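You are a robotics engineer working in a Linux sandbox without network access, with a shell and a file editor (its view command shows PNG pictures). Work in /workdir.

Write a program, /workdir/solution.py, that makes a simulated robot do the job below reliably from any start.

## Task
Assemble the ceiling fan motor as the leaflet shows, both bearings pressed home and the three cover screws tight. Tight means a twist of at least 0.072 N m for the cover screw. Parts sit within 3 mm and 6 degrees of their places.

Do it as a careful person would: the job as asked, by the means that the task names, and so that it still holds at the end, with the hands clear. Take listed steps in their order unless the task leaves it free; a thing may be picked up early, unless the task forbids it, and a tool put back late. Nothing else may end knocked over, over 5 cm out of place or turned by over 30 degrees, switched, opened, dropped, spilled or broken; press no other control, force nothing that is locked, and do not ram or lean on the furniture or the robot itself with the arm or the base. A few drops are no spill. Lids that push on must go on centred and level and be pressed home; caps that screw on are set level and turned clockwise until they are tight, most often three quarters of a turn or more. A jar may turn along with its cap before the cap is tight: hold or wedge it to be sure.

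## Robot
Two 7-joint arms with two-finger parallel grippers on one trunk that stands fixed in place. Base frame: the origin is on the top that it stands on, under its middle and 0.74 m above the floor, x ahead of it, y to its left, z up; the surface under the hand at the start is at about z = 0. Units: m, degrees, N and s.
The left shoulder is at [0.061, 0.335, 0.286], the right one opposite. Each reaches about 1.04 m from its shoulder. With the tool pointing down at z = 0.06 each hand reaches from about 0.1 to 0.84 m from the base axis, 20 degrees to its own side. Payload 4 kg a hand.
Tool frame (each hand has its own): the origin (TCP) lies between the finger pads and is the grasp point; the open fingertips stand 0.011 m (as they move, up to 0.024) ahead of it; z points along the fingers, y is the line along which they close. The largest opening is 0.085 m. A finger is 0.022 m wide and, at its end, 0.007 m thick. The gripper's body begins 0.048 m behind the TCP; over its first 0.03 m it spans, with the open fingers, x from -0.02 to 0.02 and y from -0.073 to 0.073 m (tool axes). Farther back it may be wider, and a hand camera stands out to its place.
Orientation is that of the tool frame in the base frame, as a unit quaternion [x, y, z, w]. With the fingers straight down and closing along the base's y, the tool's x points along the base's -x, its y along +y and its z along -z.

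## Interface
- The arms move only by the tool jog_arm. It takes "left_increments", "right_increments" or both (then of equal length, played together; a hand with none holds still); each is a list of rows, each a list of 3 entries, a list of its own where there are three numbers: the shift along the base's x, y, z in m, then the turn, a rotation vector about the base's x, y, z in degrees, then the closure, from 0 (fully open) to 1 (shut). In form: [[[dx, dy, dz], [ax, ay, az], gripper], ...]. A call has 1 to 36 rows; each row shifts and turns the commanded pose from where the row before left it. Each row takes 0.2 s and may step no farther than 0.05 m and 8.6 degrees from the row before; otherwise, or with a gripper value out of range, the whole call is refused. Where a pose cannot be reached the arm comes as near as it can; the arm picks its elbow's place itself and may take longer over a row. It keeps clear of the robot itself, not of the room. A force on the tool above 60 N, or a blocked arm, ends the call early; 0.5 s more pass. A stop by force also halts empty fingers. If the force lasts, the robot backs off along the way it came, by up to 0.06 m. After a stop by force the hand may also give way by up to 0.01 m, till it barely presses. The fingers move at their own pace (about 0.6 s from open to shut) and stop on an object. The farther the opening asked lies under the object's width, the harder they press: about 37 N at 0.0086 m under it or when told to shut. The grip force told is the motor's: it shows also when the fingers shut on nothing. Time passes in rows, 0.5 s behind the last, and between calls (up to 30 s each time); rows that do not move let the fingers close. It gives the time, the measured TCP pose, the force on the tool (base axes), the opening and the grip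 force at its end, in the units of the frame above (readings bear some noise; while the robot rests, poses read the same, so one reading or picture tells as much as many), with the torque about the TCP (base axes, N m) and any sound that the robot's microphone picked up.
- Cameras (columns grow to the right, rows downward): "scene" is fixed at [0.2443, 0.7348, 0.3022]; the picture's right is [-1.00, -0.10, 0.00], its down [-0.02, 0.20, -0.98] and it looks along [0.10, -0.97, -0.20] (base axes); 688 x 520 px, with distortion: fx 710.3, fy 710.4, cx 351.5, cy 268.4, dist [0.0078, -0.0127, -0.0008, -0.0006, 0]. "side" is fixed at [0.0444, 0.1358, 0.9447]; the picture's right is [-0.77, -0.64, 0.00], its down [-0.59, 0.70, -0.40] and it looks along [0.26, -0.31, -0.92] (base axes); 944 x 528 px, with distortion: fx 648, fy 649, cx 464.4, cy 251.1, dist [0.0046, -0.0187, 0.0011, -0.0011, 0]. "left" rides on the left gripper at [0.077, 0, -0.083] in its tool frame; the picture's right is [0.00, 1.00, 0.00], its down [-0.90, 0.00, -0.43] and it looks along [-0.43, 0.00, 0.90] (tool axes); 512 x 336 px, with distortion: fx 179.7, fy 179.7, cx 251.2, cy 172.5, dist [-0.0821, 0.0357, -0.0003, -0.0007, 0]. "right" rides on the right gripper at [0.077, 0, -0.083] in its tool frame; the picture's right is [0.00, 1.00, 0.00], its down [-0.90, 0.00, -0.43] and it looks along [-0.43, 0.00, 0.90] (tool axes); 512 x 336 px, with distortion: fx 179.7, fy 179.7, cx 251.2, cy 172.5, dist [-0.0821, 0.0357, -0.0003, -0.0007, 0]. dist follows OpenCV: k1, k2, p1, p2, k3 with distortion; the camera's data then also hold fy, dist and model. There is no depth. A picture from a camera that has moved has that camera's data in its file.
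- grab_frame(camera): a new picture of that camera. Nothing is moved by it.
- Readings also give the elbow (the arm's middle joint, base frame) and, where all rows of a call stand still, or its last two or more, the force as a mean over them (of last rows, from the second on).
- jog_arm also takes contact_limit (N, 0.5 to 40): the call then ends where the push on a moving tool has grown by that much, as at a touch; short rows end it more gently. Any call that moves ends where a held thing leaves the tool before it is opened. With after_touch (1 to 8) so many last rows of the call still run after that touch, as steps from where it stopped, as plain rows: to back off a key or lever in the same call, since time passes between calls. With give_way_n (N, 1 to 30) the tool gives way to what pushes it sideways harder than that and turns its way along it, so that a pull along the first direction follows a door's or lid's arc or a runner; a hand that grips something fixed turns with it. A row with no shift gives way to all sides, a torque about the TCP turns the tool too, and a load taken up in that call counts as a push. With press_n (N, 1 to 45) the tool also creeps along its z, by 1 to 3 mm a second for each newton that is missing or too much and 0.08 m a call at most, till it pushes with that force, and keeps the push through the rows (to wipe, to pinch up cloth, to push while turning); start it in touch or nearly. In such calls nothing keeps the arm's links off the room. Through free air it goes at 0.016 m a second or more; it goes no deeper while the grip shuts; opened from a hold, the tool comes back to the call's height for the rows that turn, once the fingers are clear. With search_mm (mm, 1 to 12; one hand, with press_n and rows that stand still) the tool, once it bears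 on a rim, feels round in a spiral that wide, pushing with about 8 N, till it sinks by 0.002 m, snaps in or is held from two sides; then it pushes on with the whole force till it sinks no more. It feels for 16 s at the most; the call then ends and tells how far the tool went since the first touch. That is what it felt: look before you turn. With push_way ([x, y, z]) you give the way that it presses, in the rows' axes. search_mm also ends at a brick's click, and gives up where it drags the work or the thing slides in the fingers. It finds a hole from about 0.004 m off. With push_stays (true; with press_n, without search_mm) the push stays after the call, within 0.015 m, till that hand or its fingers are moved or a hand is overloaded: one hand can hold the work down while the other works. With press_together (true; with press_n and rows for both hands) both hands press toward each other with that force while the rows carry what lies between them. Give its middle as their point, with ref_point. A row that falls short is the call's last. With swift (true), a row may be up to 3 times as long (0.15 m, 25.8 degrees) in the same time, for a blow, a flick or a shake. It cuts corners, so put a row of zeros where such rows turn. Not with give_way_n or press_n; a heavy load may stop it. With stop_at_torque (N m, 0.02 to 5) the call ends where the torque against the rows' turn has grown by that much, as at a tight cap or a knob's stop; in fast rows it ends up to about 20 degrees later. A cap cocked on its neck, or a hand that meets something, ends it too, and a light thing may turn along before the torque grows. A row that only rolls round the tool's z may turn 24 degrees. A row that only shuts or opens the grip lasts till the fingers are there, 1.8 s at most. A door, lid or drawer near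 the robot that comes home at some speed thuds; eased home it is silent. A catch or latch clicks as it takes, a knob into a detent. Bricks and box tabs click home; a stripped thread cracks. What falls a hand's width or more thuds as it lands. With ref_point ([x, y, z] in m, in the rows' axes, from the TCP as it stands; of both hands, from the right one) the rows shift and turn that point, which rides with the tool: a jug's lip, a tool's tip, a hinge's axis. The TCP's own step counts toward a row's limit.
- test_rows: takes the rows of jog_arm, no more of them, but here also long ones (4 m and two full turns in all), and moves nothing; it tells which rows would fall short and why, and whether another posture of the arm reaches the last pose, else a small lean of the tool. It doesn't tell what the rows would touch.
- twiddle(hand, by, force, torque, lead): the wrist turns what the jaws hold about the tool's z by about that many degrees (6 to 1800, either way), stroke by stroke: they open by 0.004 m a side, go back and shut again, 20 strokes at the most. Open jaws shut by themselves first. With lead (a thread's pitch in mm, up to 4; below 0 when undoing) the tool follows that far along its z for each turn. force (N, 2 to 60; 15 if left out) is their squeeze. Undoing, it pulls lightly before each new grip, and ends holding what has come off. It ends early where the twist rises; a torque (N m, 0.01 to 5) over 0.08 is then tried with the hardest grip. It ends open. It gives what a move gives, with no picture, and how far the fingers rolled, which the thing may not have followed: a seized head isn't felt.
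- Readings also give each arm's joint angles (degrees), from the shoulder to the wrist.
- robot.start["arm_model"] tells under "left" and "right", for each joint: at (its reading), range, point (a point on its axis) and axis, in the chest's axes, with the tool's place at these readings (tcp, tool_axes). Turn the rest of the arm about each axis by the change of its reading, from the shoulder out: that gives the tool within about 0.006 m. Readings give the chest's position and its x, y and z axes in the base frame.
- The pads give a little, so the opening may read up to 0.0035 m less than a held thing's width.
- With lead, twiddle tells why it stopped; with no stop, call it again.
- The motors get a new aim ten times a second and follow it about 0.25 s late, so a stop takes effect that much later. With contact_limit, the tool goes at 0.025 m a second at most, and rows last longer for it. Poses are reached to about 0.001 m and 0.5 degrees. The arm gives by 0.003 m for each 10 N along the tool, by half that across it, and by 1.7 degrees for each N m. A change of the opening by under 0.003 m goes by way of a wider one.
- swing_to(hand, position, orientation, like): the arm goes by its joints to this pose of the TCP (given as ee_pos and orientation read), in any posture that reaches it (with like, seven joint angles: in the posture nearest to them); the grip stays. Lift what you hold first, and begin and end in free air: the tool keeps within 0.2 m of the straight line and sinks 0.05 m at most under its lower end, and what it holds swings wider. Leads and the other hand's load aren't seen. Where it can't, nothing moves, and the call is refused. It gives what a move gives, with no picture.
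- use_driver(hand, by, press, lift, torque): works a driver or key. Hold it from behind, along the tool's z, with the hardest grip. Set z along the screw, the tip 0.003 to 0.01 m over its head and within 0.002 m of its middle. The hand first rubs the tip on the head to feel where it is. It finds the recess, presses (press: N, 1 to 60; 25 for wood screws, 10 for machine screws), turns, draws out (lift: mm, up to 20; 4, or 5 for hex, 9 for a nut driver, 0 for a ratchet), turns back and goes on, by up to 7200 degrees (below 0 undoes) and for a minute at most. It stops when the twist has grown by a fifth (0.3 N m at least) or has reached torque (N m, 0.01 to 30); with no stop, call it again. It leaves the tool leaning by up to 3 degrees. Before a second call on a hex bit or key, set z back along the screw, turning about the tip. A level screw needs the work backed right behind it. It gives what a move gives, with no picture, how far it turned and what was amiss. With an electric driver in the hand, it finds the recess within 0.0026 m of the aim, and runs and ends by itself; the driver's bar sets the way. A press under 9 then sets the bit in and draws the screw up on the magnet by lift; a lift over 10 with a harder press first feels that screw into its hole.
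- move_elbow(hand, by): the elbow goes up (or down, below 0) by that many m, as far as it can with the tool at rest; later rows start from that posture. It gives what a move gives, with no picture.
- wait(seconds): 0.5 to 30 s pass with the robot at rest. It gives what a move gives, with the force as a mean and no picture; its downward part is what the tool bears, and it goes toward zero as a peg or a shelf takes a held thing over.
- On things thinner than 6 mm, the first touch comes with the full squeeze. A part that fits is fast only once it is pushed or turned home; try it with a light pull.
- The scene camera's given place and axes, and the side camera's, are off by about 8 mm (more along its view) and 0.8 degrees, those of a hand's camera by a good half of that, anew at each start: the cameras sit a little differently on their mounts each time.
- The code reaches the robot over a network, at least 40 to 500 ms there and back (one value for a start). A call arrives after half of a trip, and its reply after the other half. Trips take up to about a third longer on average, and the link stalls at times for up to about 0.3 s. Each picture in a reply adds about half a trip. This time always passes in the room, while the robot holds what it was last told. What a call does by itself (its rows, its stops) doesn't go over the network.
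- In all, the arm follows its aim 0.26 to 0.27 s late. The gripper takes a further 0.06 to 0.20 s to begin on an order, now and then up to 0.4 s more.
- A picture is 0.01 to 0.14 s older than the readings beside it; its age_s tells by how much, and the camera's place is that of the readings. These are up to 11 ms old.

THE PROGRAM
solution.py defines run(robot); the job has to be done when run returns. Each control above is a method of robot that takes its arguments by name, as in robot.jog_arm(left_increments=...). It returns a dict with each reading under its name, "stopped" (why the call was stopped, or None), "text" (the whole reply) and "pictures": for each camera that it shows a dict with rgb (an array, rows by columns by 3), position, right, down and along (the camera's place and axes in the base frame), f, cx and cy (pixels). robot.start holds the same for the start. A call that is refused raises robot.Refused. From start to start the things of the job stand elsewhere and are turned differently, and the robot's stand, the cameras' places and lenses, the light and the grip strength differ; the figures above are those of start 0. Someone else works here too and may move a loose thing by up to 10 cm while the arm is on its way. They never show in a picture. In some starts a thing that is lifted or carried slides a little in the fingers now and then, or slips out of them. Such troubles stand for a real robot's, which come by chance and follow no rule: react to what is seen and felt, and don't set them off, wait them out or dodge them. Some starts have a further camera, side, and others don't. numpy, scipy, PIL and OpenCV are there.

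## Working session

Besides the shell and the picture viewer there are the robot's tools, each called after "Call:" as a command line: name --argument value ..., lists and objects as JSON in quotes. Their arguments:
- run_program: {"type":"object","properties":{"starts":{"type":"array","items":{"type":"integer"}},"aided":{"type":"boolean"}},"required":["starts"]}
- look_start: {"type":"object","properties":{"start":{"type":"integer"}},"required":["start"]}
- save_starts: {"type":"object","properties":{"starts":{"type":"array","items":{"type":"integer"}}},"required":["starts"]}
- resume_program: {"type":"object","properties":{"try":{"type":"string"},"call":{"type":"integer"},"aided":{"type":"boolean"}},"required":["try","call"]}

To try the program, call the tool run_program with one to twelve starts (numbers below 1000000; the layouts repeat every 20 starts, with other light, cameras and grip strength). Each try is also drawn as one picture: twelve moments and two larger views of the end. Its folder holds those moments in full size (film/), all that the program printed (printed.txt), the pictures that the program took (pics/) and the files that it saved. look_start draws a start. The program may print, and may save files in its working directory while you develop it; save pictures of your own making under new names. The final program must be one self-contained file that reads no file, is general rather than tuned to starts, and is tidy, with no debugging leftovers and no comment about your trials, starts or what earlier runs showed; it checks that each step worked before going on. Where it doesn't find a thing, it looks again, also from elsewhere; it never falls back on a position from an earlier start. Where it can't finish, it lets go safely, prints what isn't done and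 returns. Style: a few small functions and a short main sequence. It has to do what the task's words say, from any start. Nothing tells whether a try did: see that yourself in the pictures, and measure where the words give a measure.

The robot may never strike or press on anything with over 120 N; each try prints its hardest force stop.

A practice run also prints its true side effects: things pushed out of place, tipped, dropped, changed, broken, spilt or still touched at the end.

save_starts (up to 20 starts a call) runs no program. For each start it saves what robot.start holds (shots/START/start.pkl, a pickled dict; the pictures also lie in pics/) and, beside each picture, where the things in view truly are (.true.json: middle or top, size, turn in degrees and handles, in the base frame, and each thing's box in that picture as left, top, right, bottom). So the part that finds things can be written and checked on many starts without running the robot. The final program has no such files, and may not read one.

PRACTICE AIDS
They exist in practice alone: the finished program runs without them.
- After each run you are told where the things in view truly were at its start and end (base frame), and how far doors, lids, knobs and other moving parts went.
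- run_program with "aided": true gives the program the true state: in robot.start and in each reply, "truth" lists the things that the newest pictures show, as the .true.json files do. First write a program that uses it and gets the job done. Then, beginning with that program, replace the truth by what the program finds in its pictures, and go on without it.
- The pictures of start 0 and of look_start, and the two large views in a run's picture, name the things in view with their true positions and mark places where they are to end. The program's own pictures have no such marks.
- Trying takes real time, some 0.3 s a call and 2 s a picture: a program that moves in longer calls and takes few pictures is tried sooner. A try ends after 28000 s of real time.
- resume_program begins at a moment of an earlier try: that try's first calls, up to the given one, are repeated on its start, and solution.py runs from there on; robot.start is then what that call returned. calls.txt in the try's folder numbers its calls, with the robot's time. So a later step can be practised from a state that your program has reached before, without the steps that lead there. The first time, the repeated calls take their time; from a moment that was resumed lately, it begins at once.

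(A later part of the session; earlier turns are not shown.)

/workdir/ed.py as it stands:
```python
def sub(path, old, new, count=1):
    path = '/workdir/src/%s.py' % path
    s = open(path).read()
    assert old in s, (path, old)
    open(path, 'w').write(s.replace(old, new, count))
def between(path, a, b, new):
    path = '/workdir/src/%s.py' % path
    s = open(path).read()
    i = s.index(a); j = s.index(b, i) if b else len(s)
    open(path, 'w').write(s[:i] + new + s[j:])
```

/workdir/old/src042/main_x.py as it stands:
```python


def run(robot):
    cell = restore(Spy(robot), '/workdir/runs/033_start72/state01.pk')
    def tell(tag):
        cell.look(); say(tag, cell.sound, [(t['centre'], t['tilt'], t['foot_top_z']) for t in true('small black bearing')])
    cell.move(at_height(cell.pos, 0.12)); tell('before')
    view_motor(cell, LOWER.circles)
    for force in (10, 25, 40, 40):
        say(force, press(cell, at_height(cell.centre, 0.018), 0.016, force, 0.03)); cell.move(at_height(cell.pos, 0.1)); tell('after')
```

View /workdir/v/leaf_0.png

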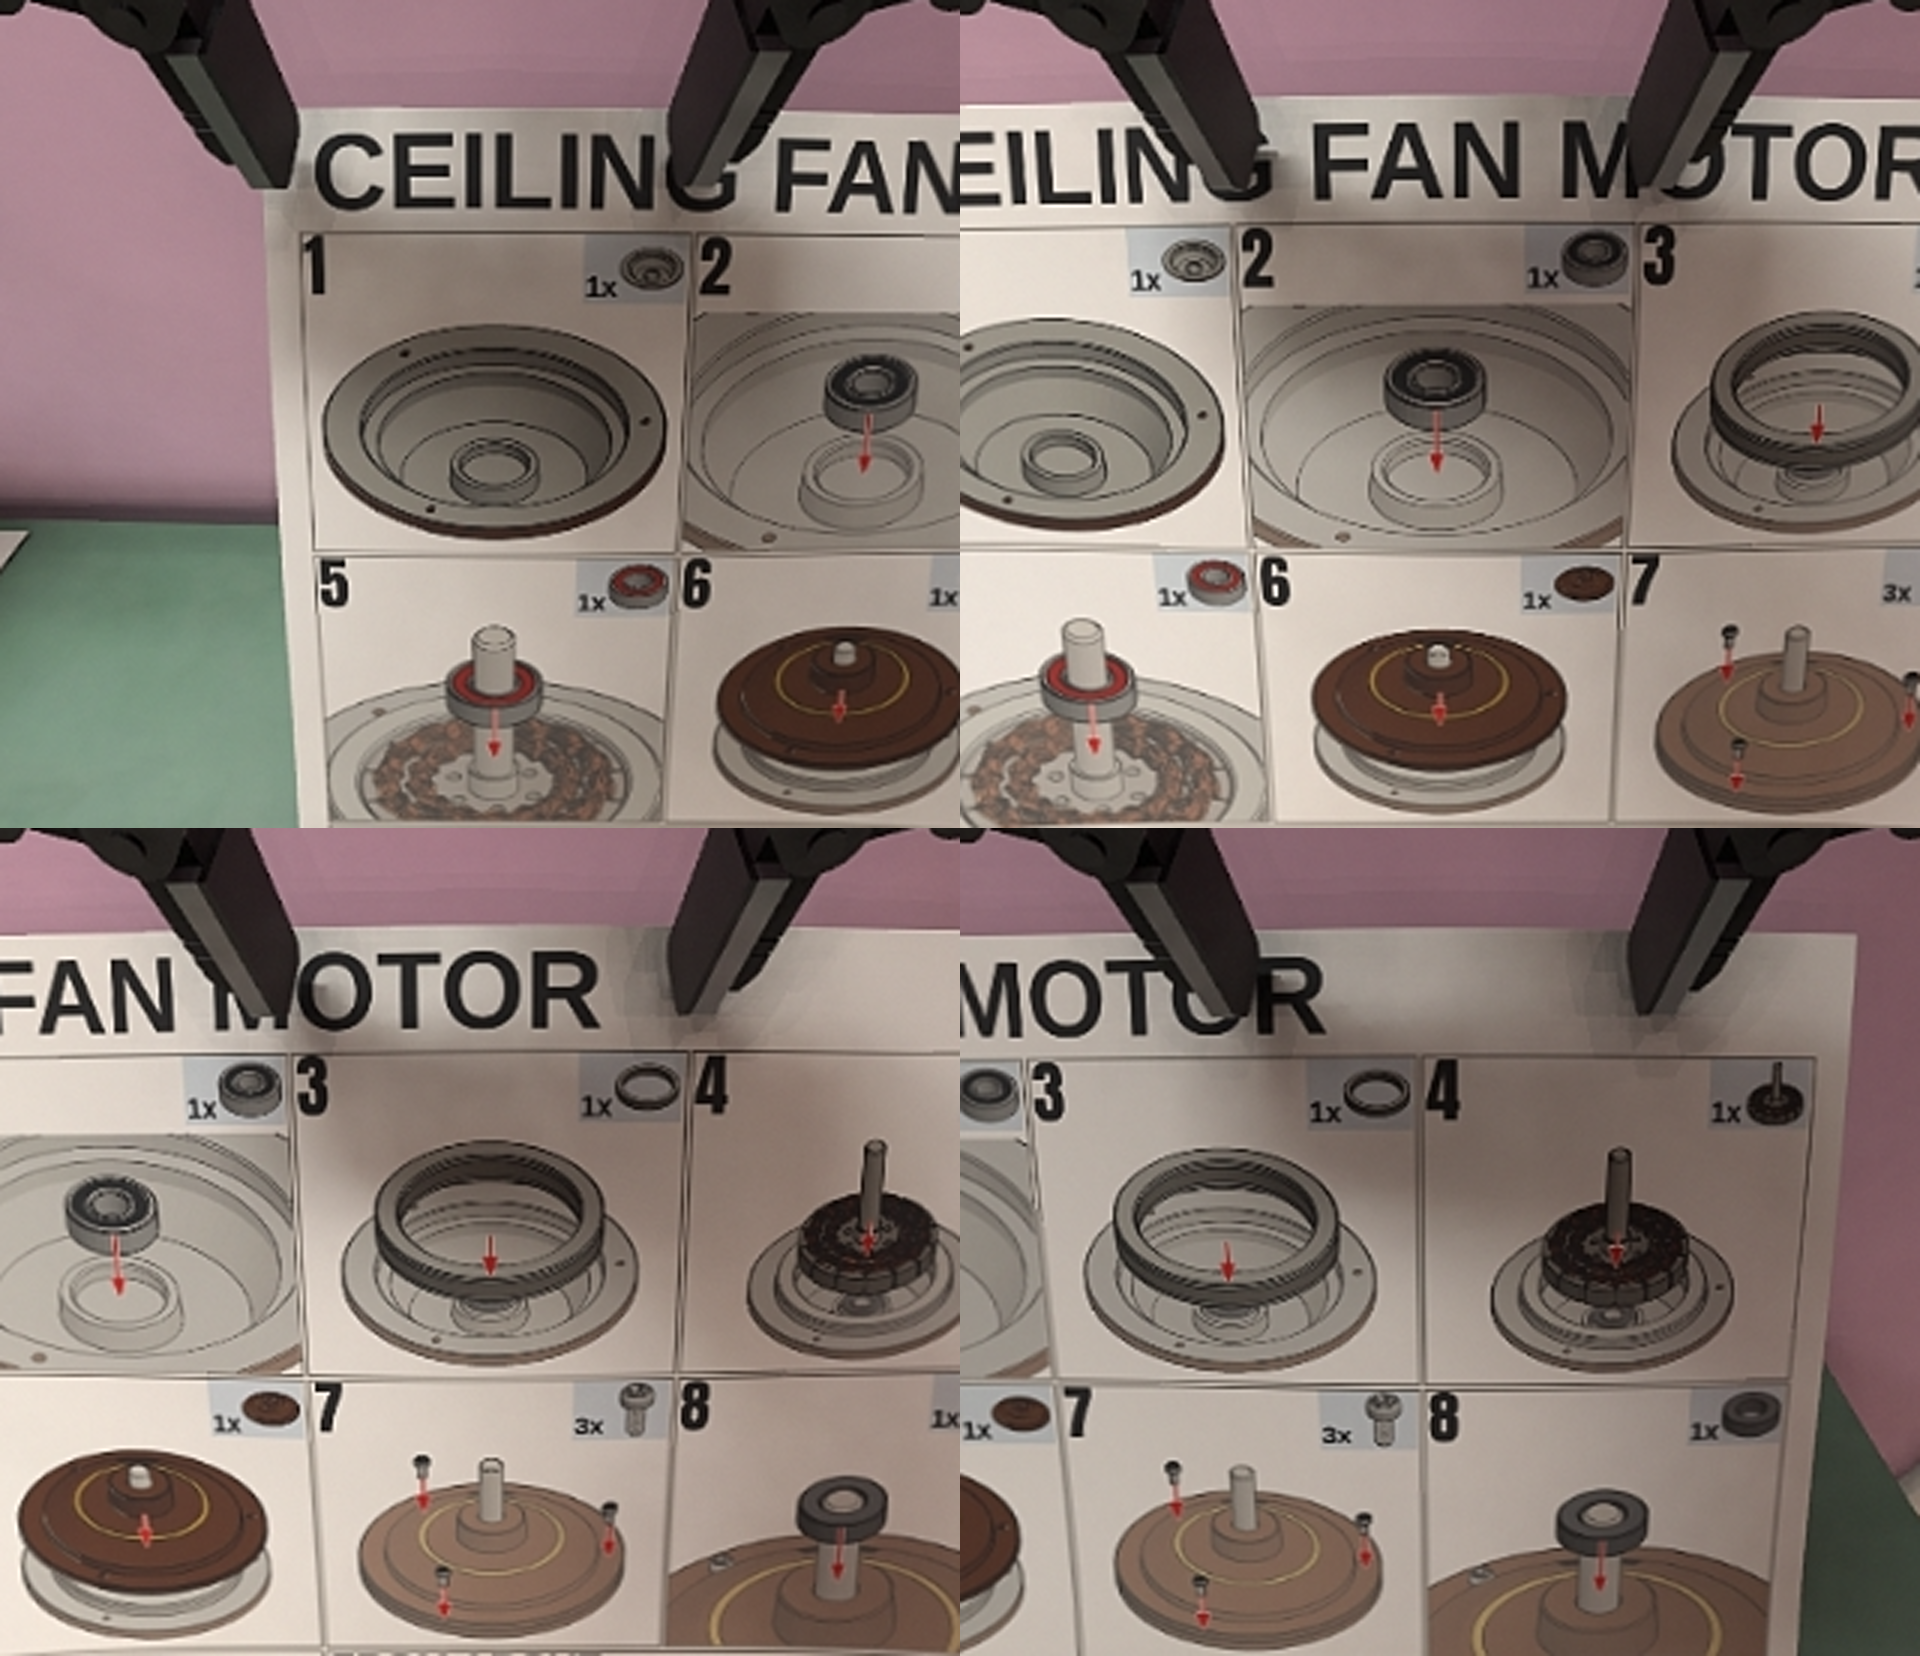

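```bash
cd /workdir && ls && cat mk.sh && wc -l src/*.py && cat src/main_x.py && cat src/job.py
```

```text
M.pkl
a1.py
a2.py
a3.py
a4.py
ba0.py
c1.py
d1.py
dj.py
drops.py
dv.py
dvs.py
ed.py
h1.py
h2.py
heads.pkl
lg.sh
lib0.py
lint.py
m0.pkl
mk.sh
mv.py
old
pics
rs.sh
runs
rv.py
s1.py
s2.py
s3.py
s4.py
sh.py
shots
solution.py
src
st.sh
start0
t1.py
t10.py
t11.py
t12.py
t13.py
t14.py
t15.py
t16.py
t17.py
t18.py
t19.py
t2.py
t20.py
t21.py
t22.py
t23.py
t24.py
t25.py
t26.py
t27.py
t28.py
t29.py
t3.py
t30.py
t31.py
t32.py
t33.py
t34.py
t35.py
t36.py
t37.py
t38.py
t39.py
t4.py
t40.py
t41.py
t42.py
t43.py
t44.py
t45.py
t46.py
t47.py
t48.py
t49.py
t5.py
t50.py
t51.py
t52.py
t53.py
t54.py
t55.py
t56.py
t57.py
t58.py
t59.py
t6.py
t60.py
t61.py
t62.py
t63.py
t64.py
t65.py
t66.py
t67.py
t68.py
t69.py
t7.py
t70.py
t71.py
t72.py
t73.py
t74.py
t75.py
t76.py
t77.py
t78.py
t8.py
t9.py
tab.py
v
vw.py
zm.py
#!/bin/sh
cd /workdir; cat src/motion.py src/vision.py src/parts.py src/cell.py src/job.py src/screws.py src/stray.py src/main.py > solution.py
[ "$1" = final ] || cat src/dev.py src/${1:-main_dev}.py >> solution.py
cd /tmp && python -c "import sys; sys.path.insert(0,'/workdir'); import solution" && python -m pyflakes /workdir/solution.py 2>/dev/null; wc -l /workdir/solution.py
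  196 src/cell.py
   74 src/collect.py
  147 src/dev.py
  279 src/job.py
   50 src/main.py
    7 src/main_dev.py
   59 src/main_drop.py
   12 src/main_reach.py
   19 src/main_x.py
  237 src/motion.py
  162 src/parts.py
  215 src/screws.py
  156 src/stray.py
  215 src/vision.py
   52 src/vision0.py
 1880 total


def run(robot):
    c = Cell(Spy(robot))
    def state(tag, part):
        say('%d' % c.reading['t'], tag, c.snapped, [(t['centre'], t['tilt']) for t in true(part.name)])
    try:
        work(c, survey)
        if int(c.mount[0] * 1e7) % 5 < 2:
            part, step = RED, fit_red_bearing
            work(c, fit_black_bearing)
            say('fast black comes out:', comes_out(c, BLACK, c.centre))
            work(c, fit_stator)
        else:
            part, step = BLACK, fit_black_bearing
        c.upside_down.add(part)
        work(c, step); c.look(); state(part.name, part)
        say('fast comes out:', comes_out(c, part, c.centre)); c.look(); state('lower', LOWER)
    except Exception: say(traceback.format_exc()[-600:])


HOVER = 0.035
ANY_TURN = range(0, 360, 15)
SWING = (50, 20, -10, -40)
LOW_PINCH = np.array([-0.0079, 0, 0.0212])
PECKS = np.vstack([np.zeros(3), circle_points(0.0013, 0, 7)[np.arange(7) * 3 % 7], circle_points(0.0026, 0, 12)])


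def grasps(part, pos, rot):
    """Poses of the hand (cost, pos, rot) that hold a part; a leaning finger touches it near its lower corner."""
    for heading in ANY_TURN:
        for lean in LEANS:
            hand = rot * facing(heading, lean)
            along = 0 if part.aside else -0.007 * np.clip(lean / 20, -1, 1)
            height = part.pinch + (0.011 - abs(along)) * abs(np.sin(np.radians(lean)))
            cost = abs(lean) / 12 + tilt_of(hand) / 2.5 + 10 * abs(hand.apply([0, 1, 0])[2])
            for aside in {part.aside, -part.aside}:
                yield cost, pos + rot.apply(UP * height) - hand.apply([along, aside, fingertip(part.width)]), hand


def close_on(cell, part, goal, hand, axis=UP):
    """Comes down along axis to goal and grips."""
    if not cell.move(goal - cell.bias + 0.008 * axis, hand, step=0.005, contact_limit=5) and not cell.aim(goal + 0.008 * axis):
        cell.aim(goal)
    if np.linalg.norm(cell.foot - goal) > 0.0025:
        raise Trouble(f'the fingers met something beside the {part.name}')
    cell.fingers(0)
    if abs(cell.width - part.width) > 0.004:
        raise Trouble(f'the fingers missed the {part.name}')


def look_in_hand(cell, part):
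    """Sees how the part really sits between the fingers, where it can swing about the line of their grip."""
    view = cell.look()
    x, y, z = cell.rot.as_matrix().T
    pivot, rot = cell.pos + z * 0.021, cell.rot * cell.held[1]
    hanging = (tipped_to(UP - y * y[2]) * tipped_to(rot.apply(UP)).inv()).as_rotvec()
    fits = []
    for share in (0, 0.7, 1) if part is STATOR else (0,):
        swing = Rot.from_rotvec(share * hanging)
        lever = swing.apply(cell.foot - pivot)
        play = [np.r_[way * size, 0, 0, 0] for way, size in ((x, 0.0015), (y, 0.0004), (z, 0.0007))]
        play += [np.r_[np.cross(way, lever), way] * np.radians(size) for way, size in ((y, 0.7 if part.small else 2), (x, 0.5))]
        fits.append(fit_circles([view], part.circles, pivot + lever, swing * rot, play, (6, 4, 3, 2, 1.5)[part.small:]))
    pos, rot, quality = max(fits, key=lambda fit: fit[2])
    if quality < (0.15 if part.small else 0.2) or not cell.holds(part):
        raise Trouble(f'the {part.name} has slid in the fingers')
    cell.hold(part, pos, rot)


def pick(cell, part, pos, rot, stands_on=None):
    above = max(part.height, part.entry - part.seat if stands_on else 0) - part.pinch + (0.02 if part is STATOR else 0.04)
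    goal, hand = cell.choose(grasps(part, pos, rot), part.opening, above, without=stands_on or part)
    cell.opening = part.opening
    cell.travel(goal + above * UP, hand)
    view = cell.look()
    seen, _, quality = fit_circles([view], part.circles, pos, rot, slack(0.0015))
    if quality < 0.2:
        raise Trouble(f'the {part.name} has moved')
    if part is UPPER:
        rot = turn('z', hole_angle([view], seen, LEVEL, 0.0045, REDDER))
    close_on(cell, part, goal + seen - pos, hand)
    cell.hold(part, seen, rot)
    if cell.rise(0.03):
        raise Trouble(f'the {part.name} did not come up')
    look_in_hand(cell, part)


def upright_poses(held, target, turns=ANY_TURN):
    """Poses of the hand (cost, pos, rot) in which a part held like this stands upright on target."""
    hands = [turn('z', angle) * held[1].inv() for angle in turns]
    return [(0, target - hand.apply(held[0]), hand) for hand in hands]


def carry(cell, part, target, turns=ANY_TURN, over='motor'):
    """Brings the held part upright over target; gives the turn about the vertical that it has there."""
    above = max(part.entry, 0.045) + HOVER - target[2]
    goal, hand = cell.choose(upright_poses(cell.held, target, turns), None, above, over)
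    cell.travel(goal + UP * above, hand)
    return hand * cell.held[1]


def insert(cell, part, target, upright):
    """Lowers the held part into its seat and lets go; where it catches, it is pushed a little, then tried just beside."""
    cell.move(cell.pos, upright * cell.held[1].inv())
    height = part.entry + 0.005
    for offset in PECKS[:14 if part in (SCREW, DRIVER) else 8]:
        cell.aim(at_height(target, height) + offset)
        for force in sorted({3.5, part.push}):
            cell.sink(cell.foot[2] - part.seat + 0.002, force)
            if cell.foot[2] < part.inside or not cell.holds(part):
                return cell.release(part.width + (0.009 if part is SCREW else 0.012))
        cell.rise(0.003)
        height = cell.foot[2]
    raise Trouble(f'the {part.name} does not go in')


def place(cell, part, target, turns=ANY_TURN):
    """Fetches a part and sets it in. If it slips out right over its seat, pressing will show whether it fell in."""
    pick(cell, part, *find(cell, part))
    cell.snapped = False
    try:
        upright = carry(cell, part, at_height(target, part.seat), turns)
        look_in_hand(cell, part)
        if part is not STATOR and tilt_of(cell.rot * cell.held[1]) > 7:
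            raise Trouble(f'the {part.name} has turned in the fingers')
        insert(cell, part, target, upright)
    except Trouble:
        if cell.width > part.width / 2 or distance(cell.foot, target) > 0.01:
            raise
        cell.release(part.opening)
    cell.rise(max(part.entry + 0.035 - cell.pos[2], 0.04))


def set_down(cell, part):
    """Puts a part that is still in the hand back where it was taken."""
    cell.rise(max(part.entry + HOVER - cell.foot[2], 0.01))
    with suppress(Trouble):
        carry(cell, part, at_height(cell.guesses[part], 0), over='block' if part is SCREW else None)
    if cell.width > part.width / 2:
        cell.sink(cell.foot[2] + 0.01, step=0.003)
    cell.remember(part, cell.foot)


def press(cell, top, opening, force, above):
    """Presses on a level top with the fingertips; gives how much higher it is than it should be."""
    goal = top + UP * fingertip(opening)
    goal, hand = cell.choose([(0, goal, facing(heading)) for heading in ANY_TURN], opening, above, 'motor')
    cell.opening = opening
    cell.travel(goal + UP * above, hand)
    cell.aim(goal + UP * above)
    if not cell.sink(above - 0.006, step=0.005):
        cell.sink(0.011, 3, 0.001)
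    cell.rest(6, press_n=force)
    excess = cell.pos[2] - goal[2]
    cell.rise(above)
    return excess


def press_home(cell, part, centre, opening, above, forces=(10, 20, 20)):
    """Presses till the part stands at its height; a bearing also snaps as it takes."""
    for force in forces:
        home = abs(press(cell, at_height(centre, part.seat + part.height), opening, force, above)) < 0.0016
        if home and (part not in (BLACK, RED) or cell.snapped):
            return
    if not home:
        raise Trouble(f'the {part.name} does not go home')


def comes_out(cell, part, centre):
    """Tries a bearing with a light pull; a loose one stays in the hand."""
    pos, above = at_height(centre, part.seat), part.entry - part.seat + HOVER
    goal, hand = cell.choose(grasps(part, pos, LEVEL), part.opening, above, 'motor')
    cell.opening = part.opening
    cell.travel(goal + UP * above, hand)
    close_on(cell, part, goal, hand)
    cell.hold(part, pos, LEVEL)
    if cell.move(cell.pos + UP * 0.006, step=0.001, contact_limit=2.5):
        cell.move(goal - cell.bias, step=0.001)
        cell.release(part.opening)
        cell.rise(above)
    return cell.holds(part)


def room_to_swing(cell, part, spots):
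    """The spot and heading at which the hand has most room to swing from one low lean to the other."""
    balls, posts, ranked = hand_balls(part.opening), cell.posts(part), []
    for spot in spots:
        for heading in ANY_TURN:
            swing = [(at_height(spot, 0.025), facing(heading, lean)) for lean in SWING]
            cost = 150 * max(distance(cell.within_reach(*pose, easy=True), spot) for pose in swing)
            cost += max(0, abs(wrap(heading - cell.azimuth(spot))) - 90) / 15 + 10 * abs(distance(spot, cell.shoulder) - 0.5)
            ranked.append((min(clearance(*pose, balls, posts) for pose in swing), cost, spot, heading, swing))
    for gap, _, spot, heading, swing in sorted(ranked, key=lambda option: option[1] + 600 * max(0, 0.025 - option[0]))[:40]:
        if gap > 0.005 and cell.can_follow(cell.route(*swing[0]) + [pose for pose in swing for _ in range(3)]):
            return spot, heading
    raise Trouble(f'there is no room to turn the {part.name} over')


def turn_over(cell, part):
    """Stands a bearing on its rim between the fingers, takes a new grip and lays it on its other face."""
    spot, heading = room_to_swing(cell, part, find(cell, part)[:1])
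    cell.opening, last = part.opening, facing(heading, SWING[-1])
    cell.travel(at_height(spot, 0.07), facing(heading, SWING[0]))
    for height, pinch, lean in ((part.height / 2, LOW_PINCH, SWING[0]), (part.radius, np.array([0.004, 0, 0.0195]), 30)):
        hand = facing(heading, lean)
        close_on(cell, part, at_height(spot, height + 0.0005) - hand.apply(pinch), hand)
        cell.play(cell.rows([(at_height(spot, 0.028) - rot.apply(pinch) - cell.bias, rot) for rot in (hand, last)], 0.006))
        cell.sink(0.025, 3, 0.001)
        cell.release(part.width + 0.012)
    cell.upside_down.remove(part)
    cell.rise(0.06)
    unfold(cell)


def fit_bearing(cell, part, centre, *pressing):
    """A bearing that has fallen on its wrong face looks the same but does not take hold: it is taken out and turned over."""
    if part in cell.upside_down:
        turn_over(cell, part)
    place(cell, part, centre)
    press_home(cell, part, centre, *pressing)
    if cell.snapped:
        return
    spots = [cell.centre + radius * toward(cell.kit + angle) for radius in (0.15, 0.19, 0.23) for angle in range(60, 271, 15)]
    cell.guesses[part], _ = room_to_swing(cell, part, spots)
    if comes_out(cell, part, centre):
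        cell.upside_down.add(part)
        raise Trouble(f'the {part.name} does not take hold')


def view_motor(cell, circles, height=0.0, top=0.03):
    """Measures anew where the motor stands, for it has some play in its nest."""
    views = [cell.look_at(at_height(cell.centre, top), 0.11, swivel, 8) for swivel in (-75, 75)]
    pos, _, quality = fit_circles(views, circles, at_height(cell.centre, height), LEVEL, slack(0.002), (4, 3, 2, 1.5))
    if quality < 0.3:
        raise Trouble('the motor does not look as it should')
    cell.centre = at_height(pos, 0)
    return views


def view_cover(cell):
    """Measures the closed motor anew; gives how far the upper cover's holes are turned from their noted bearing."""
    views = view_motor(cell, UPPER.circles, UPPER.seat, 0.075)
    return wrap(hole_angle(views, at_height(cell.centre, UPPER.seat), LEVEL, 0.0045, REDDER) - cell.holes, 120)


def view_shaft(cell):
    """Gives the end of the shaft, and notes the bearing of a screw hole in the lower cover."""
    views = view_motor(cell, LOWER.circles[:1], top=0.075)
    cell.holes = hole_angle(views, cell.centre, LEVEL, LOWER.height, LIGHTER)
    pos, rot, quality = fit_circles(views, STATOR.circles, at_height(cell.centre, STATOR.seat), LEVEL, slack(0.0005, 0, 0.5))
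    if quality < 0.15:
        raise Trouble('the stator does not stand upright')
    return pos + rot.apply(UP) * STATOR.height


def fit_black_bearing(cell):
    fit_bearing(cell, BLACK, cell.centre, 0.016, 0.03, (25, 40))


def fit_ring(cell):
    view_motor(cell, LOWER.circles)
    place(cell, RING, cell.centre)
    cell.motor_is((LOWER.radius, RING.seat + RING.height))
    for angle in (0, 120, 240):
        press_home(cell, RING, cell.centre + RING.aside * toward(cell.kit + 180 + angle), 0.0, 0.015)


def fit_stator(cell):
    view_motor(cell, LOWER.circles[:2])
    place(cell, STATOR, cell.centre)
    cell.motor_is((LOWER.radius, RING.seat + RING.height), (0.01, SHAFT_TOP))
    press_home(cell, STATOR, cell.centre, 0.0, 0.015)


def fit_red_bearing(cell):
    fit_bearing(cell, RED, view_shaft(cell), 0.021, 0.075, (10, 25, 10))


def fit_upper_cover(cell):
    """Where its holes miss those of the lower cover, it is taken off again."""
    place(cell, UPPER, view_shaft(cell), cell.holes + np.array([0, 120, 240]))
    cell.motor_is((LOWER.radius, 0.045), (0.067, 0.058), (0.022, 0.078), (0.01, SHAFT_TOP))
    try:
        press_home(cell, UPPER, cell.centre, 0.023, 0.06)
        twist = view_cover(cell)
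        if abs(twist) > 1.2:
            raise Trouble('the holes of the two covers do not line up')
    except Trouble:
        pick(cell, UPPER, at_height(cell.centre, UPPER.seat), LEVEL, stands_on='motor')
        raise
    cell.holes = cell.kit + 180 + wrap(cell.holes + twist / 2 - cell.kit - 180, 120)


def fit_seal(cell):
    view_motor(cell, UPPER.circles, UPPER.seat, 0.075)
    place(cell, SEAL, cell.centre)
    press_home(cell, SEAL, cell.centre, 0.021, 0.05)
```

```bash
cd /workdir && python - <<'E'
from ed import *
sub('job',"option[1] + 600 * max","option[1] + 1500 * max")
E
./mk.sh main_x; cat src/cell.py src/main.py src/motion.py
```

```text
1676 /workdir/solution.py


LEANS = (0, 8, -8, 15, -15, 22, -22, 30, -30, 38, -38)


class Cell(Arm):
    """The working arm with its camera, and what it knows of the table."""

    def __init__(self, robot):
        super().__init__(robot, 'right')
        self.idle_arm = Arm(robot, 'left')
        self.mount, self.bias, self.looks = np.zeros(6), np.zeros(3), 0
        self.guesses, self.upside_down = {}, set()
        self.centre = self.kit = self.holes = self.holder = self.part = self.held = self.before = None

    @property
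    def foot(self):
        """The foot of the part in the hand, or the TCP of the empty hand, as the camera would place it."""
        return self.pos + self.bias + (self.rot.apply(self.held[0]) if self.held else 0)

    def look(self):
        self.reading = self.robot.wait(seconds=0.5)
        view = View(self.robot.grab_frame(camera=self.side)['pictures'][self.side], self.pos[2], self.width, self.mount)
        self.looks += 1
        self.bias = self.bias + (view.tool_pos - self.pos - self.bias) / min(self.looks, 8)
        return view

    def look_at(self, point, away, swivel=0, lean=0, aside=(0.012, 0)):
        """A view with point that far ahead of the TCP, from the clear pose nearest to the one asked for."""
        options = []
        for more_swivel in (0, 20, -20, 45, -45, 90, -90):
            for more_lean in (0, 12, -12, 25, -25, 38, -38):
                rot = facing(self.azimuth(point) + self.variation + swivel + more_swivel, np.clip(lean + more_lean, -38, 38))
                options += [(abs(more_swivel) / 10 + abs(more_lean) / 5 + 60 * farther, point - rot.apply([*aside, away + farther]), rot)
                            for farther in (0, 0.04, 0.08)]
        self.travel(*self.choose(options))
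        return self.look()

    def overview(self, azimuth, reach, lean):
        azimuth += self.variation / 3
        self.travel(at_height(self.shoulder, 0.34) + reach * toward(azimuth), facing(azimuth, lean))
        return self.look()

    def remember(self, part, pos):
        self.guesses[part] = pos
        self.obstacles[part] = [[*pos[:2], part.radius, part.height]]

    def motor_is(self, *outline):
        """Notes the motor's outline as pairs of radius and top."""
        self.obstacles['motor'] = [[*self.centre[:2], radius, top] for radius, top in outline]

    def in_kit(self, along, across, z=0.0):
        """A point given from the motor's axis, along the way to the screw block and to the left of that."""
        return at_height(self.centre, z) + along * toward(self.kit) + across * toward(self.kit + 90)

    def sink(self, by, limit=4, step=0.0015):
        return self.move(self.pos - UP * by, step=step, contact_limit=limit)

    def rise(self, by):
        return self.move(self.pos + UP * by, step=0.004 if self.held else 0.01)

    def aim(self, point):
        """Brings the foot to point; tells whether it met something on the way."""
        for _ in range(5):
            miss = point - self.foot
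            if np.linalg.norm(miss * [1, 1, 0.5]) < 0.0003:
                break
            if self.move(self.pos + 0.85 * miss, step=0.003, contact_limit=5):
                return True
        return False

    def hold(self, part, pos, rot):
        """Notes where a part is, in the tool frame."""
        self.part, self.held = part, (self.rot.inv().apply(pos - self.pos - self.bias), self.rot.inv() * rot)
        rim = self.held[0] + self.held[1].apply(circle_points(max(part.radius - 0.012, 0), 0.012, 12))
        self.load = np.c_[rim, np.full(len(rim), 0.013)]
        self.obstacles.pop(part, None)

    def holds(self, part):
        return self.held is not None and abs(self.width - part.width) < 0.004

    def release(self, opening):
        self.fingers(opening)
        self.held, self.load = None, np.zeros((0, 4))


def park(arm, azimuth):
    arm.play(arm.rows(arm.arc(at_height(arm.shoulder, 0.42) + 0.3 * toward(azimuth), facing(azimuth), 0.42)))


def unfold(cell):
    """Brings the working arm into a posture with its elbow up."""
    cell.move(at_height(cell.pos, 0.38))
    try:
        cell.reading = cell.robot.swing_to(hand=cell.side, position=(at_height(cell.shoulder, 0.36) + 0.4 * toward(0)).tolist(),
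                                           orientation=facing(0).as_quat().tolist(), like=[0, 10, 0, 90, 0, 80, 0])
    except cell.robot.Refused:
        cell.raise_elbow()


def map_table(cell, views):
    """Notes where the kit and the big parts stand, and keeps the hand off them and off the leaflet."""
    for part in (DRIVER, UPPER, RING, STATOR):
        for pos in sightings(views, part, cell.centre, 0.2 if part is DRIVER else WORK_RADIUS, 0.003, 1):
            cell.remember(part, pos)
    if DRIVER not in cell.guesses:
        raise Trouble('the screwdriver is not to be seen')
    cell.kit = bearing_of(cell.guesses[DRIVER] - cell.centre) - bearing_of([BLOCK_AWAY, HOLDER_ASIDE])
    cell.obstacles['block'] = [[*cell.in_kit(BLOCK_AWAY, across)[:2], 0.02, 0.049] for across in np.arange(-0.05, 0.07, 0.02)]
    cell.obstacles['leaflet'] = [[*cell.in_kit(along, across)[:2], 0.04, top] for across in np.arange(-0.18, 0.19, 0.06)
                                 for along, top in ((0.23, 0.07), (0.28, 0.15), (0.34, 0.27))]
    cell.motor_is((LOWER.radius, LOWER.height))


def calibrate(cell):
    """Finds how the camera really sits on the hand, from views of the lower cover."""
    views = [cell.look_at(cell.centre + UP * 0.02, *way) for way in (
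        (0.14, -120, 0, (0.012, 0.07)), (0.13, -65, 22, (0.012, -0.06)), (0.14, 0, -15, (0.05, 0)),
        (0.19, 0, 20, (-0.02, 0.07)), (0.12, 65, 20, (0.012, 0.06)), (0.13, 120, -10, (0.012, -0.07)))]
    tries = []
    for shift in np.vstack([np.zeros(3), 0.008 * np.eye(3), -0.008 * np.eye(3)]):
        cell.mount[:] = np.r_[shift, 0, 0, 0]
        pos = (sightings(views, LOWER, cell.centre, 0.05, 0.002, 1) or [cell.centre])[0]
        pos, _, _ = fit_circles(views, LOWER.circles[:2], pos, LEVEL, slack(0.01), (10, 7, 5), mount_play=0.005)
        pos, _, quality = fit_circles(views, LOWER.circles, pos, LEVEL, slack(0.01), (5, 4, 3, 2, 1.5), mount_play=0.005)
        tries.append((quality, pos, cell.mount.copy()))
        if quality > 0.75:
            break
    quality, cell.centre, cell.mount[:] = max(tries, key=lambda entry: entry[0])
    if quality < 0.5:
        raise Trouble('the lower cover does not show clearly')


def survey(cell):
    park(cell.idle_arm, -20)
    unfold(cell)
    views = [cell.overview(*way) for way in ((5, 0.37, -3), (-35, 0.37, -5), (-10, 0.56, 12), (40, 0.37, -3))]
    found = [pos for pos in sightings(views, LOWER, at_height(cell.shoulder, 0) + 0.35 * toward(15), 0.4, 0.003)
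             if sightings(views, DRIVER, pos, 0.2, 0.003, 1)]
    if not found:
        raise Trouble('the lower cover and the screwdriver are not to be seen')
    cell.centre = found[0]
    map_table(cell, views)
    if (at_height(cell.idle_arm.shoulder, 0) + 0.3 * toward(70) - cell.centre) @ toward(cell.kit) < 0.1:
        park(cell.idle_arm, 70)
    views.append(cell.overview(68, 0.46, 0))
    map_table(cell, views)
    calibrate(cell)
    map_table(cell, views)
    for guess in sightings(views, BLACK, cell.centre, WORK_RADIUS, 0.002, 5):
        if not {BLACK, RED, SEAL} <= set(cell.guesses):
            note_small_part(cell, guess)


def note_small_part(cell, guess):
    try:
        view = cell.look_at(at_height(guess, 0.01), 0.11)
    except Trouble:
        return
    for part in {BLACK, RED, SEAL} - set(cell.guesses):
        found = measure([view], part, guess, 0.02)
        if found:
            cell.remember(part, found[0])


def places_to_try(cell, part):
    """Where the part was last seen, then whatever looks like it in views from all round the motor."""
    if part in cell.guesses:
        yield cell.guesses[part]
    for radius, away in ((0.22, 0.25), (0.34, 0.18)):
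        for angle in range(70, 291, 44):
            try:
                view = cell.look_at(cell.centre + radius * toward(cell.kit + angle), away)
            except Trouble:
                continue
            yield from sightings([view], part, cell.centre, WORK_RADIUS, 0.002, 3)


def inspect(cell, part, guess):
    if part is STATOR:
        views = [cell.look_at(at_height(guess, 0.06), 0.125, swivel, lean, (0.02, 0)) for swivel, lean in ((-80, -5), (80, -5), (0, 15))]
    else:
        views = [cell.look_at(at_height(guess, 0.01), 0.11 if part.small else 0.15)]
    return measure(views, part, guess, 0.03) or measure(views, part, guess, 0.12)


def find(cell, part):
    for guess in places_to_try(cell, part):
        try:
            found = inspect(cell, part, guess)
        except Trouble:
            continue
        if found:
            cell.remember(part, found[0] + found[1].apply(UP) * part.height / 2)
            return found
    raise Trouble(f'the {part.name} is not to be seen')


def free_hand(cell):
    """After trouble: puts back what is still in the hand, lets go and rises."""
    if cell.held and cell.width > cell.part.width / 2:
        for _ in range(3 if cell.part is DRIVER else 0):
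            cell.rise(0.03)
            with suppress(Trouble):
                return put_driver_back(cell)
        set_down(cell, cell.part)
    cell.release(cell.opening or min(cell.width + 0.02, FULL_OPENING))
    cell.rise(0.05)
    unfold(cell)


def work(cell, step):
    """Does a step; after trouble it starts anew, looking and gripping from other sides. Tells whether it was done."""
    for variation in (0, 30, -30, 50, 0, 15, -15, -50):
        cell.variation = variation
        try:
            step(cell)
            return True
        except (Trouble, cell.robot.Refused) as trouble:
            print('Trouble:', trouble)
            free_hand(cell)
    return False


STEPS = [('find the parts', survey),
         ('press the black bearing home', fit_black_bearing),
         ('fit the rotor ring', fit_ring),
         ('fit the stator', fit_stator),
         ('press the red bearing home', fit_red_bearing),
         ('fit the upper cover', fit_upper_cover),
         ('find the screws', find_block),
         *[(f'set screw {n + 1}', partial(set_screw, number=n)) for n in range(3)],
         *[(f'tighten screw {n + 1}', partial(tighten, number=n)) for n in range(3)],
         ('put the screwdriver back', return_driver),
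         ('fit the dust seal', fit_seal)]


def run(robot):
    cell = Cell(robot)
    for index, (_, step) in enumerate(STEPS):
        if not work(cell, step):
            print('Not done:', '; '.join(name for name, _ in STEPS[index:]))
            break
    else:
        print('The motor is assembled.')
    cell.move(at_height(cell.pos, max(cell.pos[2], 0.3)))
from contextlib import suppress
from dataclasses import dataclass
from functools import partial

import cv2
import numpy as np
from scipy.ndimage import gaussian_filter, gaussian_filter1d, grey_dilation, grey_erosion
from scipy.optimize import least_squares
from scipy.spatial.transform import Rotation as Rot

UP = np.array([0.0, 0.0, 1.0])
FLIP = Rot.from_euler('x', 180, degrees=True)
FULL_OPENING = 0.085
UPPER_ARM, FOREARM, WRIST_BEHIND_TCP = 0.415, 0.314, 0.31
WRIST_REACH = (0.252, 0.715)


class Trouble(Exception):
    """A step did not work."""


def turn(axis, degrees):
    return Rot.from_euler(axis, degrees, degrees=True)


def wrap(angle, period=360):
    return (angle + period / 2) % period - period / 2


def bearing_of(vector):
    return np.degrees(np.arctan2(vector[1], vector[0]))


def toward(degrees):
    return np.array([np.cos(np.radians(degrees)), np.sin(np.radians(degrees)), 0.0])


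def at_height(point, z):
    return np.array([point[0], point[1], z])


def facing(heading, lean=0.0):
    """Fingers down, the camera on the side of heading, the fingertips leaning to that side."""
    return turn('z', heading) * turn('y', -lean) * FLIP


def tipped_to(axis):
    """The shortest turn that takes the vertical to axis."""
    axis = axis / np.linalg.norm(axis)
    return Rot.from_quat([*np.cross(UP, axis), 1 + axis[2]])


def tilt_of(rot):
    return np.degrees(np.arccos(min(1, abs(rot.apply(UP)[2]))))


def distance(a, b):
    return np.hypot(a[0] - b[0], a[1] - b[1])


def heading_of(rot):
    quat = (rot * FLIP).as_quat()
    return wrap(2 * np.degrees(np.arctan2(quat[2], quat[3])))


def straight(start, end, rot):
    return [(pos, rot) for pos in np.linspace(start, end, int(np.linalg.norm(end - start) / 0.045) + 2)[1:]]


def fingertip(opening):
    """How far the fingertips stand ahead of the TCP."""
    return np.interp(opening, [0, 0.013, 0.032, 0.043, 0.06, 0.085], [0.0239, 0.0243, 0.0237, 0.0223, 0.0189, 0.011])


def hand_balls(opening):
    """The hand as balls (x, y, z, radius) in the tool frame."""
    balls = [(0, 0, -0.068, 0.021), (0, 0, -0.11, 0.04), (0.08, 0, -0.09, 0.022), (-0.045, 0, -0.115, 0.028)]
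    balls += [(0, 0, z, 0.047) for z in (-0.16, -0.22, -0.29)]
    for side in (-1, 1):
        finger = side * (opening / 2 + 0.004)
        balls += [(edge * x, finger + side * out, fingertip(opening) - back, 0.006) for edge in (-1, 1)
                  for x, out, back in ((0.005, 0, 0.006), (0.009, 0.004, 0.033), (0.0135, 0.008, 0.043))]
        balls += [(0, finger + side * 0.004, -0.005, 0.012), (0, side * (0.03 + opening / 4), -0.035, 0.017),
                  (0, side * 0.03, -0.068, 0.021), (0, side * 0.052, -0.065, 0.021), (0.06, side * 0.025, -0.16, 0.03)]
    return np.array(balls)


def clearance(pos, rot, balls, posts):
    """The least gap between balls that ride on the tool and upright posts (x, y, radius, top)."""
    middles = pos + rot.apply(balls[:, :3])
    beside = np.linalg.norm(middles[:, None, :2] - posts[:, :2], axis=2) - posts[:, 2]
    above = middles[:, None, 2] - posts[:, 3]
    return (np.hypot(np.maximum(beside, 0), np.maximum(above, 0)) - balls[:, 3:]).min()


class Arm:
    def __init__(self, robot, side):
        self.robot, self.side, self.reading = robot, side, robot.start
        model = robot.start['arm_model'][side]
        self.shoulder = np.add(model['point'][1], robot.start['chest position'])
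        self.roll_sign = -np.sign(np.dot(model['axis'][6], model['tool_axes'][2]))
        self.opening = FULL_OPENING
        self.obstacles = {'trunk': [[0, 0, 0.075, 0.12], [0, 0.02, 0.04, 0.5]]}
        self.load = np.zeros((0, 4))
        self.variation, self.snapped = 0, False

    @property
    def pos(self):
        return np.array(self.reading[self.side + '_ee_pos'])

    @property
    def rot(self):
        return Rot.from_quat(self.reading[self.side + '_orientation'])

    @property
    def width(self):
        return self.reading[self.side + '_grip_width']

    def posts(self, without=None):
        return np.vstack([posts for thing, posts in self.obstacles.items() if thing != without])

    def azimuth(self, point):
        return bearing_of(np.subtract(point[:2], self.shoulder[:2]))

    def balls(self, opening=None):
        return np.vstack([hand_balls(self.width if opening is None else opening), self.load])

    def rows(self, poses, step=0.045, swivel=8.0):
        rows, pos, rot = [], self.pos, self.rot
        for next_pos, next_rot in poses:
            shift, spin = next_pos - pos, (next_rot * rot.inv()).as_rotvec(degrees=True)
            count = int(np.ceil(max(np.linalg.norm(shift) / step, np.linalg.norm(spin) / swivel, 1e-9)))
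            rows += [[(shift / count).tolist(), (spin / count).tolist(), 1 - self.opening / FULL_OPENING]] * count
            pos, rot = next_pos, next_rot
        return rows

    def play(self, rows, **options):
        """Runs rows; gives the reason for an early stop, if any."""
        for first in range(0, len(rows), 36):
            self.reading = self.robot.jog_arm(**{self.side + '_increments': rows[first:first + 36]}, **options)
            self.snapped |= 'snap' in (self.reading.get('heard') or '')
            if self.reading['stopped']:
                break
        return self.reading['stopped']

    def move(self, pos, rot=None, step=0.045, **options):
        return self.play(self.rows([(pos, self.rot if rot is None else rot)], step), **options)

    def rest(self, count=2, **options):
        return self.play(self.rows([(self.pos, self.rot)]) * count, **options)

    def fingers(self, opening):
        """Opens or shuts the fingers and waits till they stand."""
        self.opening = opening
        self.rest(3)
        for _ in range(4):
            before = self.width
            self.rest(1)
            if abs(self.width - before) < 0.0002:
                break

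    def within_reach(self, pos, rot, easy=False):
        """The nearest place at this height that the wrist reaches; with easy, without the upper arm leaning back."""
        wrist = pos - WRIST_BEHIND_TCP * rot.apply(UP) - self.shoulder
        near, far = np.sqrt(np.maximum(np.square(WRIST_REACH) - wrist[2] ** 2, 0))
        if easy:
            near = max(near, 0.07 + np.sqrt(max(FOREARM ** 2 - (wrist[2] - UPPER_ARM) ** 2, 0)))
        out = np.hypot(*wrist[:2])
        return pos + (np.clip(out, near, far) / out - 1) * at_height(wrist, 0)

    def arc(self, pos, rot, height):
        """Poses that lead up to height, round the shoulder, and down to the goal, the wrist roll within its range."""
        def polar(p, r, roll):
            heading, azimuth = heading_of(r), self.azimuth(p)
            tilt = (turn('z', -heading) * r * FLIP).as_rotvec(degrees=True)
            return np.r_[distance(p, self.shoulder), azimuth, p[2], roll + wrap(heading - azimuth - roll), tilt]

        start = polar(self.pos, self.rot, self.roll_sign * self.reading[self.side + '_joint angles'][6])
        goal = polar(pos, rot, 0)
        keys = [start, start.copy(), goal.copy(), goal]
        keys[1][2], keys[2][2] = max(height, start[2]), max(height, goal[2])
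        poses = [(self.pos, self.rot)]
        for a, b in zip(keys, keys[1:]):
            d = b - a
            length = np.linalg.norm([d[0], np.radians(d[1]) * max(a[0], b[0]), d[2]])
            count = int(np.ceil(max(length / 0.04, np.linalg.norm([d[1] + d[3], *d[4:]]) / 7.5)))
            for q in np.linspace(a, b, count + 1)[1:]:
                r = turn('z', q[1] + q[3]) * Rot.from_rotvec(q[4:], degrees=True) * FLIP
                p = self.within_reach(at_height(self.shoulder, q[2]) + q[0] * toward(q[1]), r, easy=abs(d[1]) > 15)
                poses += straight(poses[-1][0], p, r)
        return poses[1:] + straight(poses[-1][0], pos, rot)

    def route(self, pos, rot):
        """The lowest arc that passes over what stands on the table."""
        balls, posts = self.balls(), self.posts()
        wanted = np.clip(min(clearance(self.pos, self.rot, balls, posts), clearance(pos, rot, balls, posts)) - 0.002, 0.012, 0.023)
        for height in np.arange(0.09, 0.36, 0.03):
            poses = self.arc(pos, rot, height)
            if all(clearance(p, r, balls, posts) >= wanted for p, r in poses if min(distance(p, self.pos), distance(p, pos)) > 0.005):
                break
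        return poses

    def can_follow(self, poses):
        rows = self.rows(poses[::-1][::len(poses) // 30 + 1][::-1], step=1, swivel=90)
        return 'every row is in reach' in self.robot.test_rows(**{self.side + '_increments': rows})['text']

    def travel(self, pos, rot):
        pos = self.within_reach(pos, rot)
        for _ in range(2):
            stopped = self.play(self.rows(self.route(pos, rot), 0.021 if len(self.load) else 0.045))
            if stopped:
                raise Trouble(stopped)
            if np.linalg.norm(self.pos - pos) < 0.012 and (self.rot * rot.inv()).magnitude() < 0.05:
                return
            self.raise_elbow()
        raise Trouble('the arm falls short')

    def raise_elbow(self):
        try:
            self.reading = self.robot.move_elbow(hand=self.side, by=0.2)
        except self.robot.Refused:
            pass

    def choose(self, options, opening=None, rise=0.0, without=None):
        """The best of the options (cost, pos, rot) that can be reached from rise above, with room for the hand."""
        balls, posts, ranked = self.balls(opening), self.posts(without), []
        for cost, pos, rot in options:
            if np.linalg.norm(self.within_reach(pos, rot) - pos) < 1e-4:
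                gap = min(clearance(pos + UP * z, rot, balls, posts) for z in {0, rise / 2, rise})
                roll = wrap(heading_of(rot) - self.azimuth(pos))
                cost += abs(roll - self.variation) / 30 + max(0, abs(roll) - 120) / 2
                cost += 150 * distance(self.within_reach(pos, rot, easy=True), pos)
                ranked.append((cost + 1500 * max(0, 0.012 - gap) + 100 * max(0, 0.04 - gap), pos, rot))
        for _, pos, rot in sorted(ranked, key=lambda option: option[0])[:40]:
            if self.can_follow(self.route(self.within_reach(pos + UP * rise, rot), rot) + [(pos, rot)]):
                return pos, rot
        raise Trouble('no pose of the hand reaches it')
```

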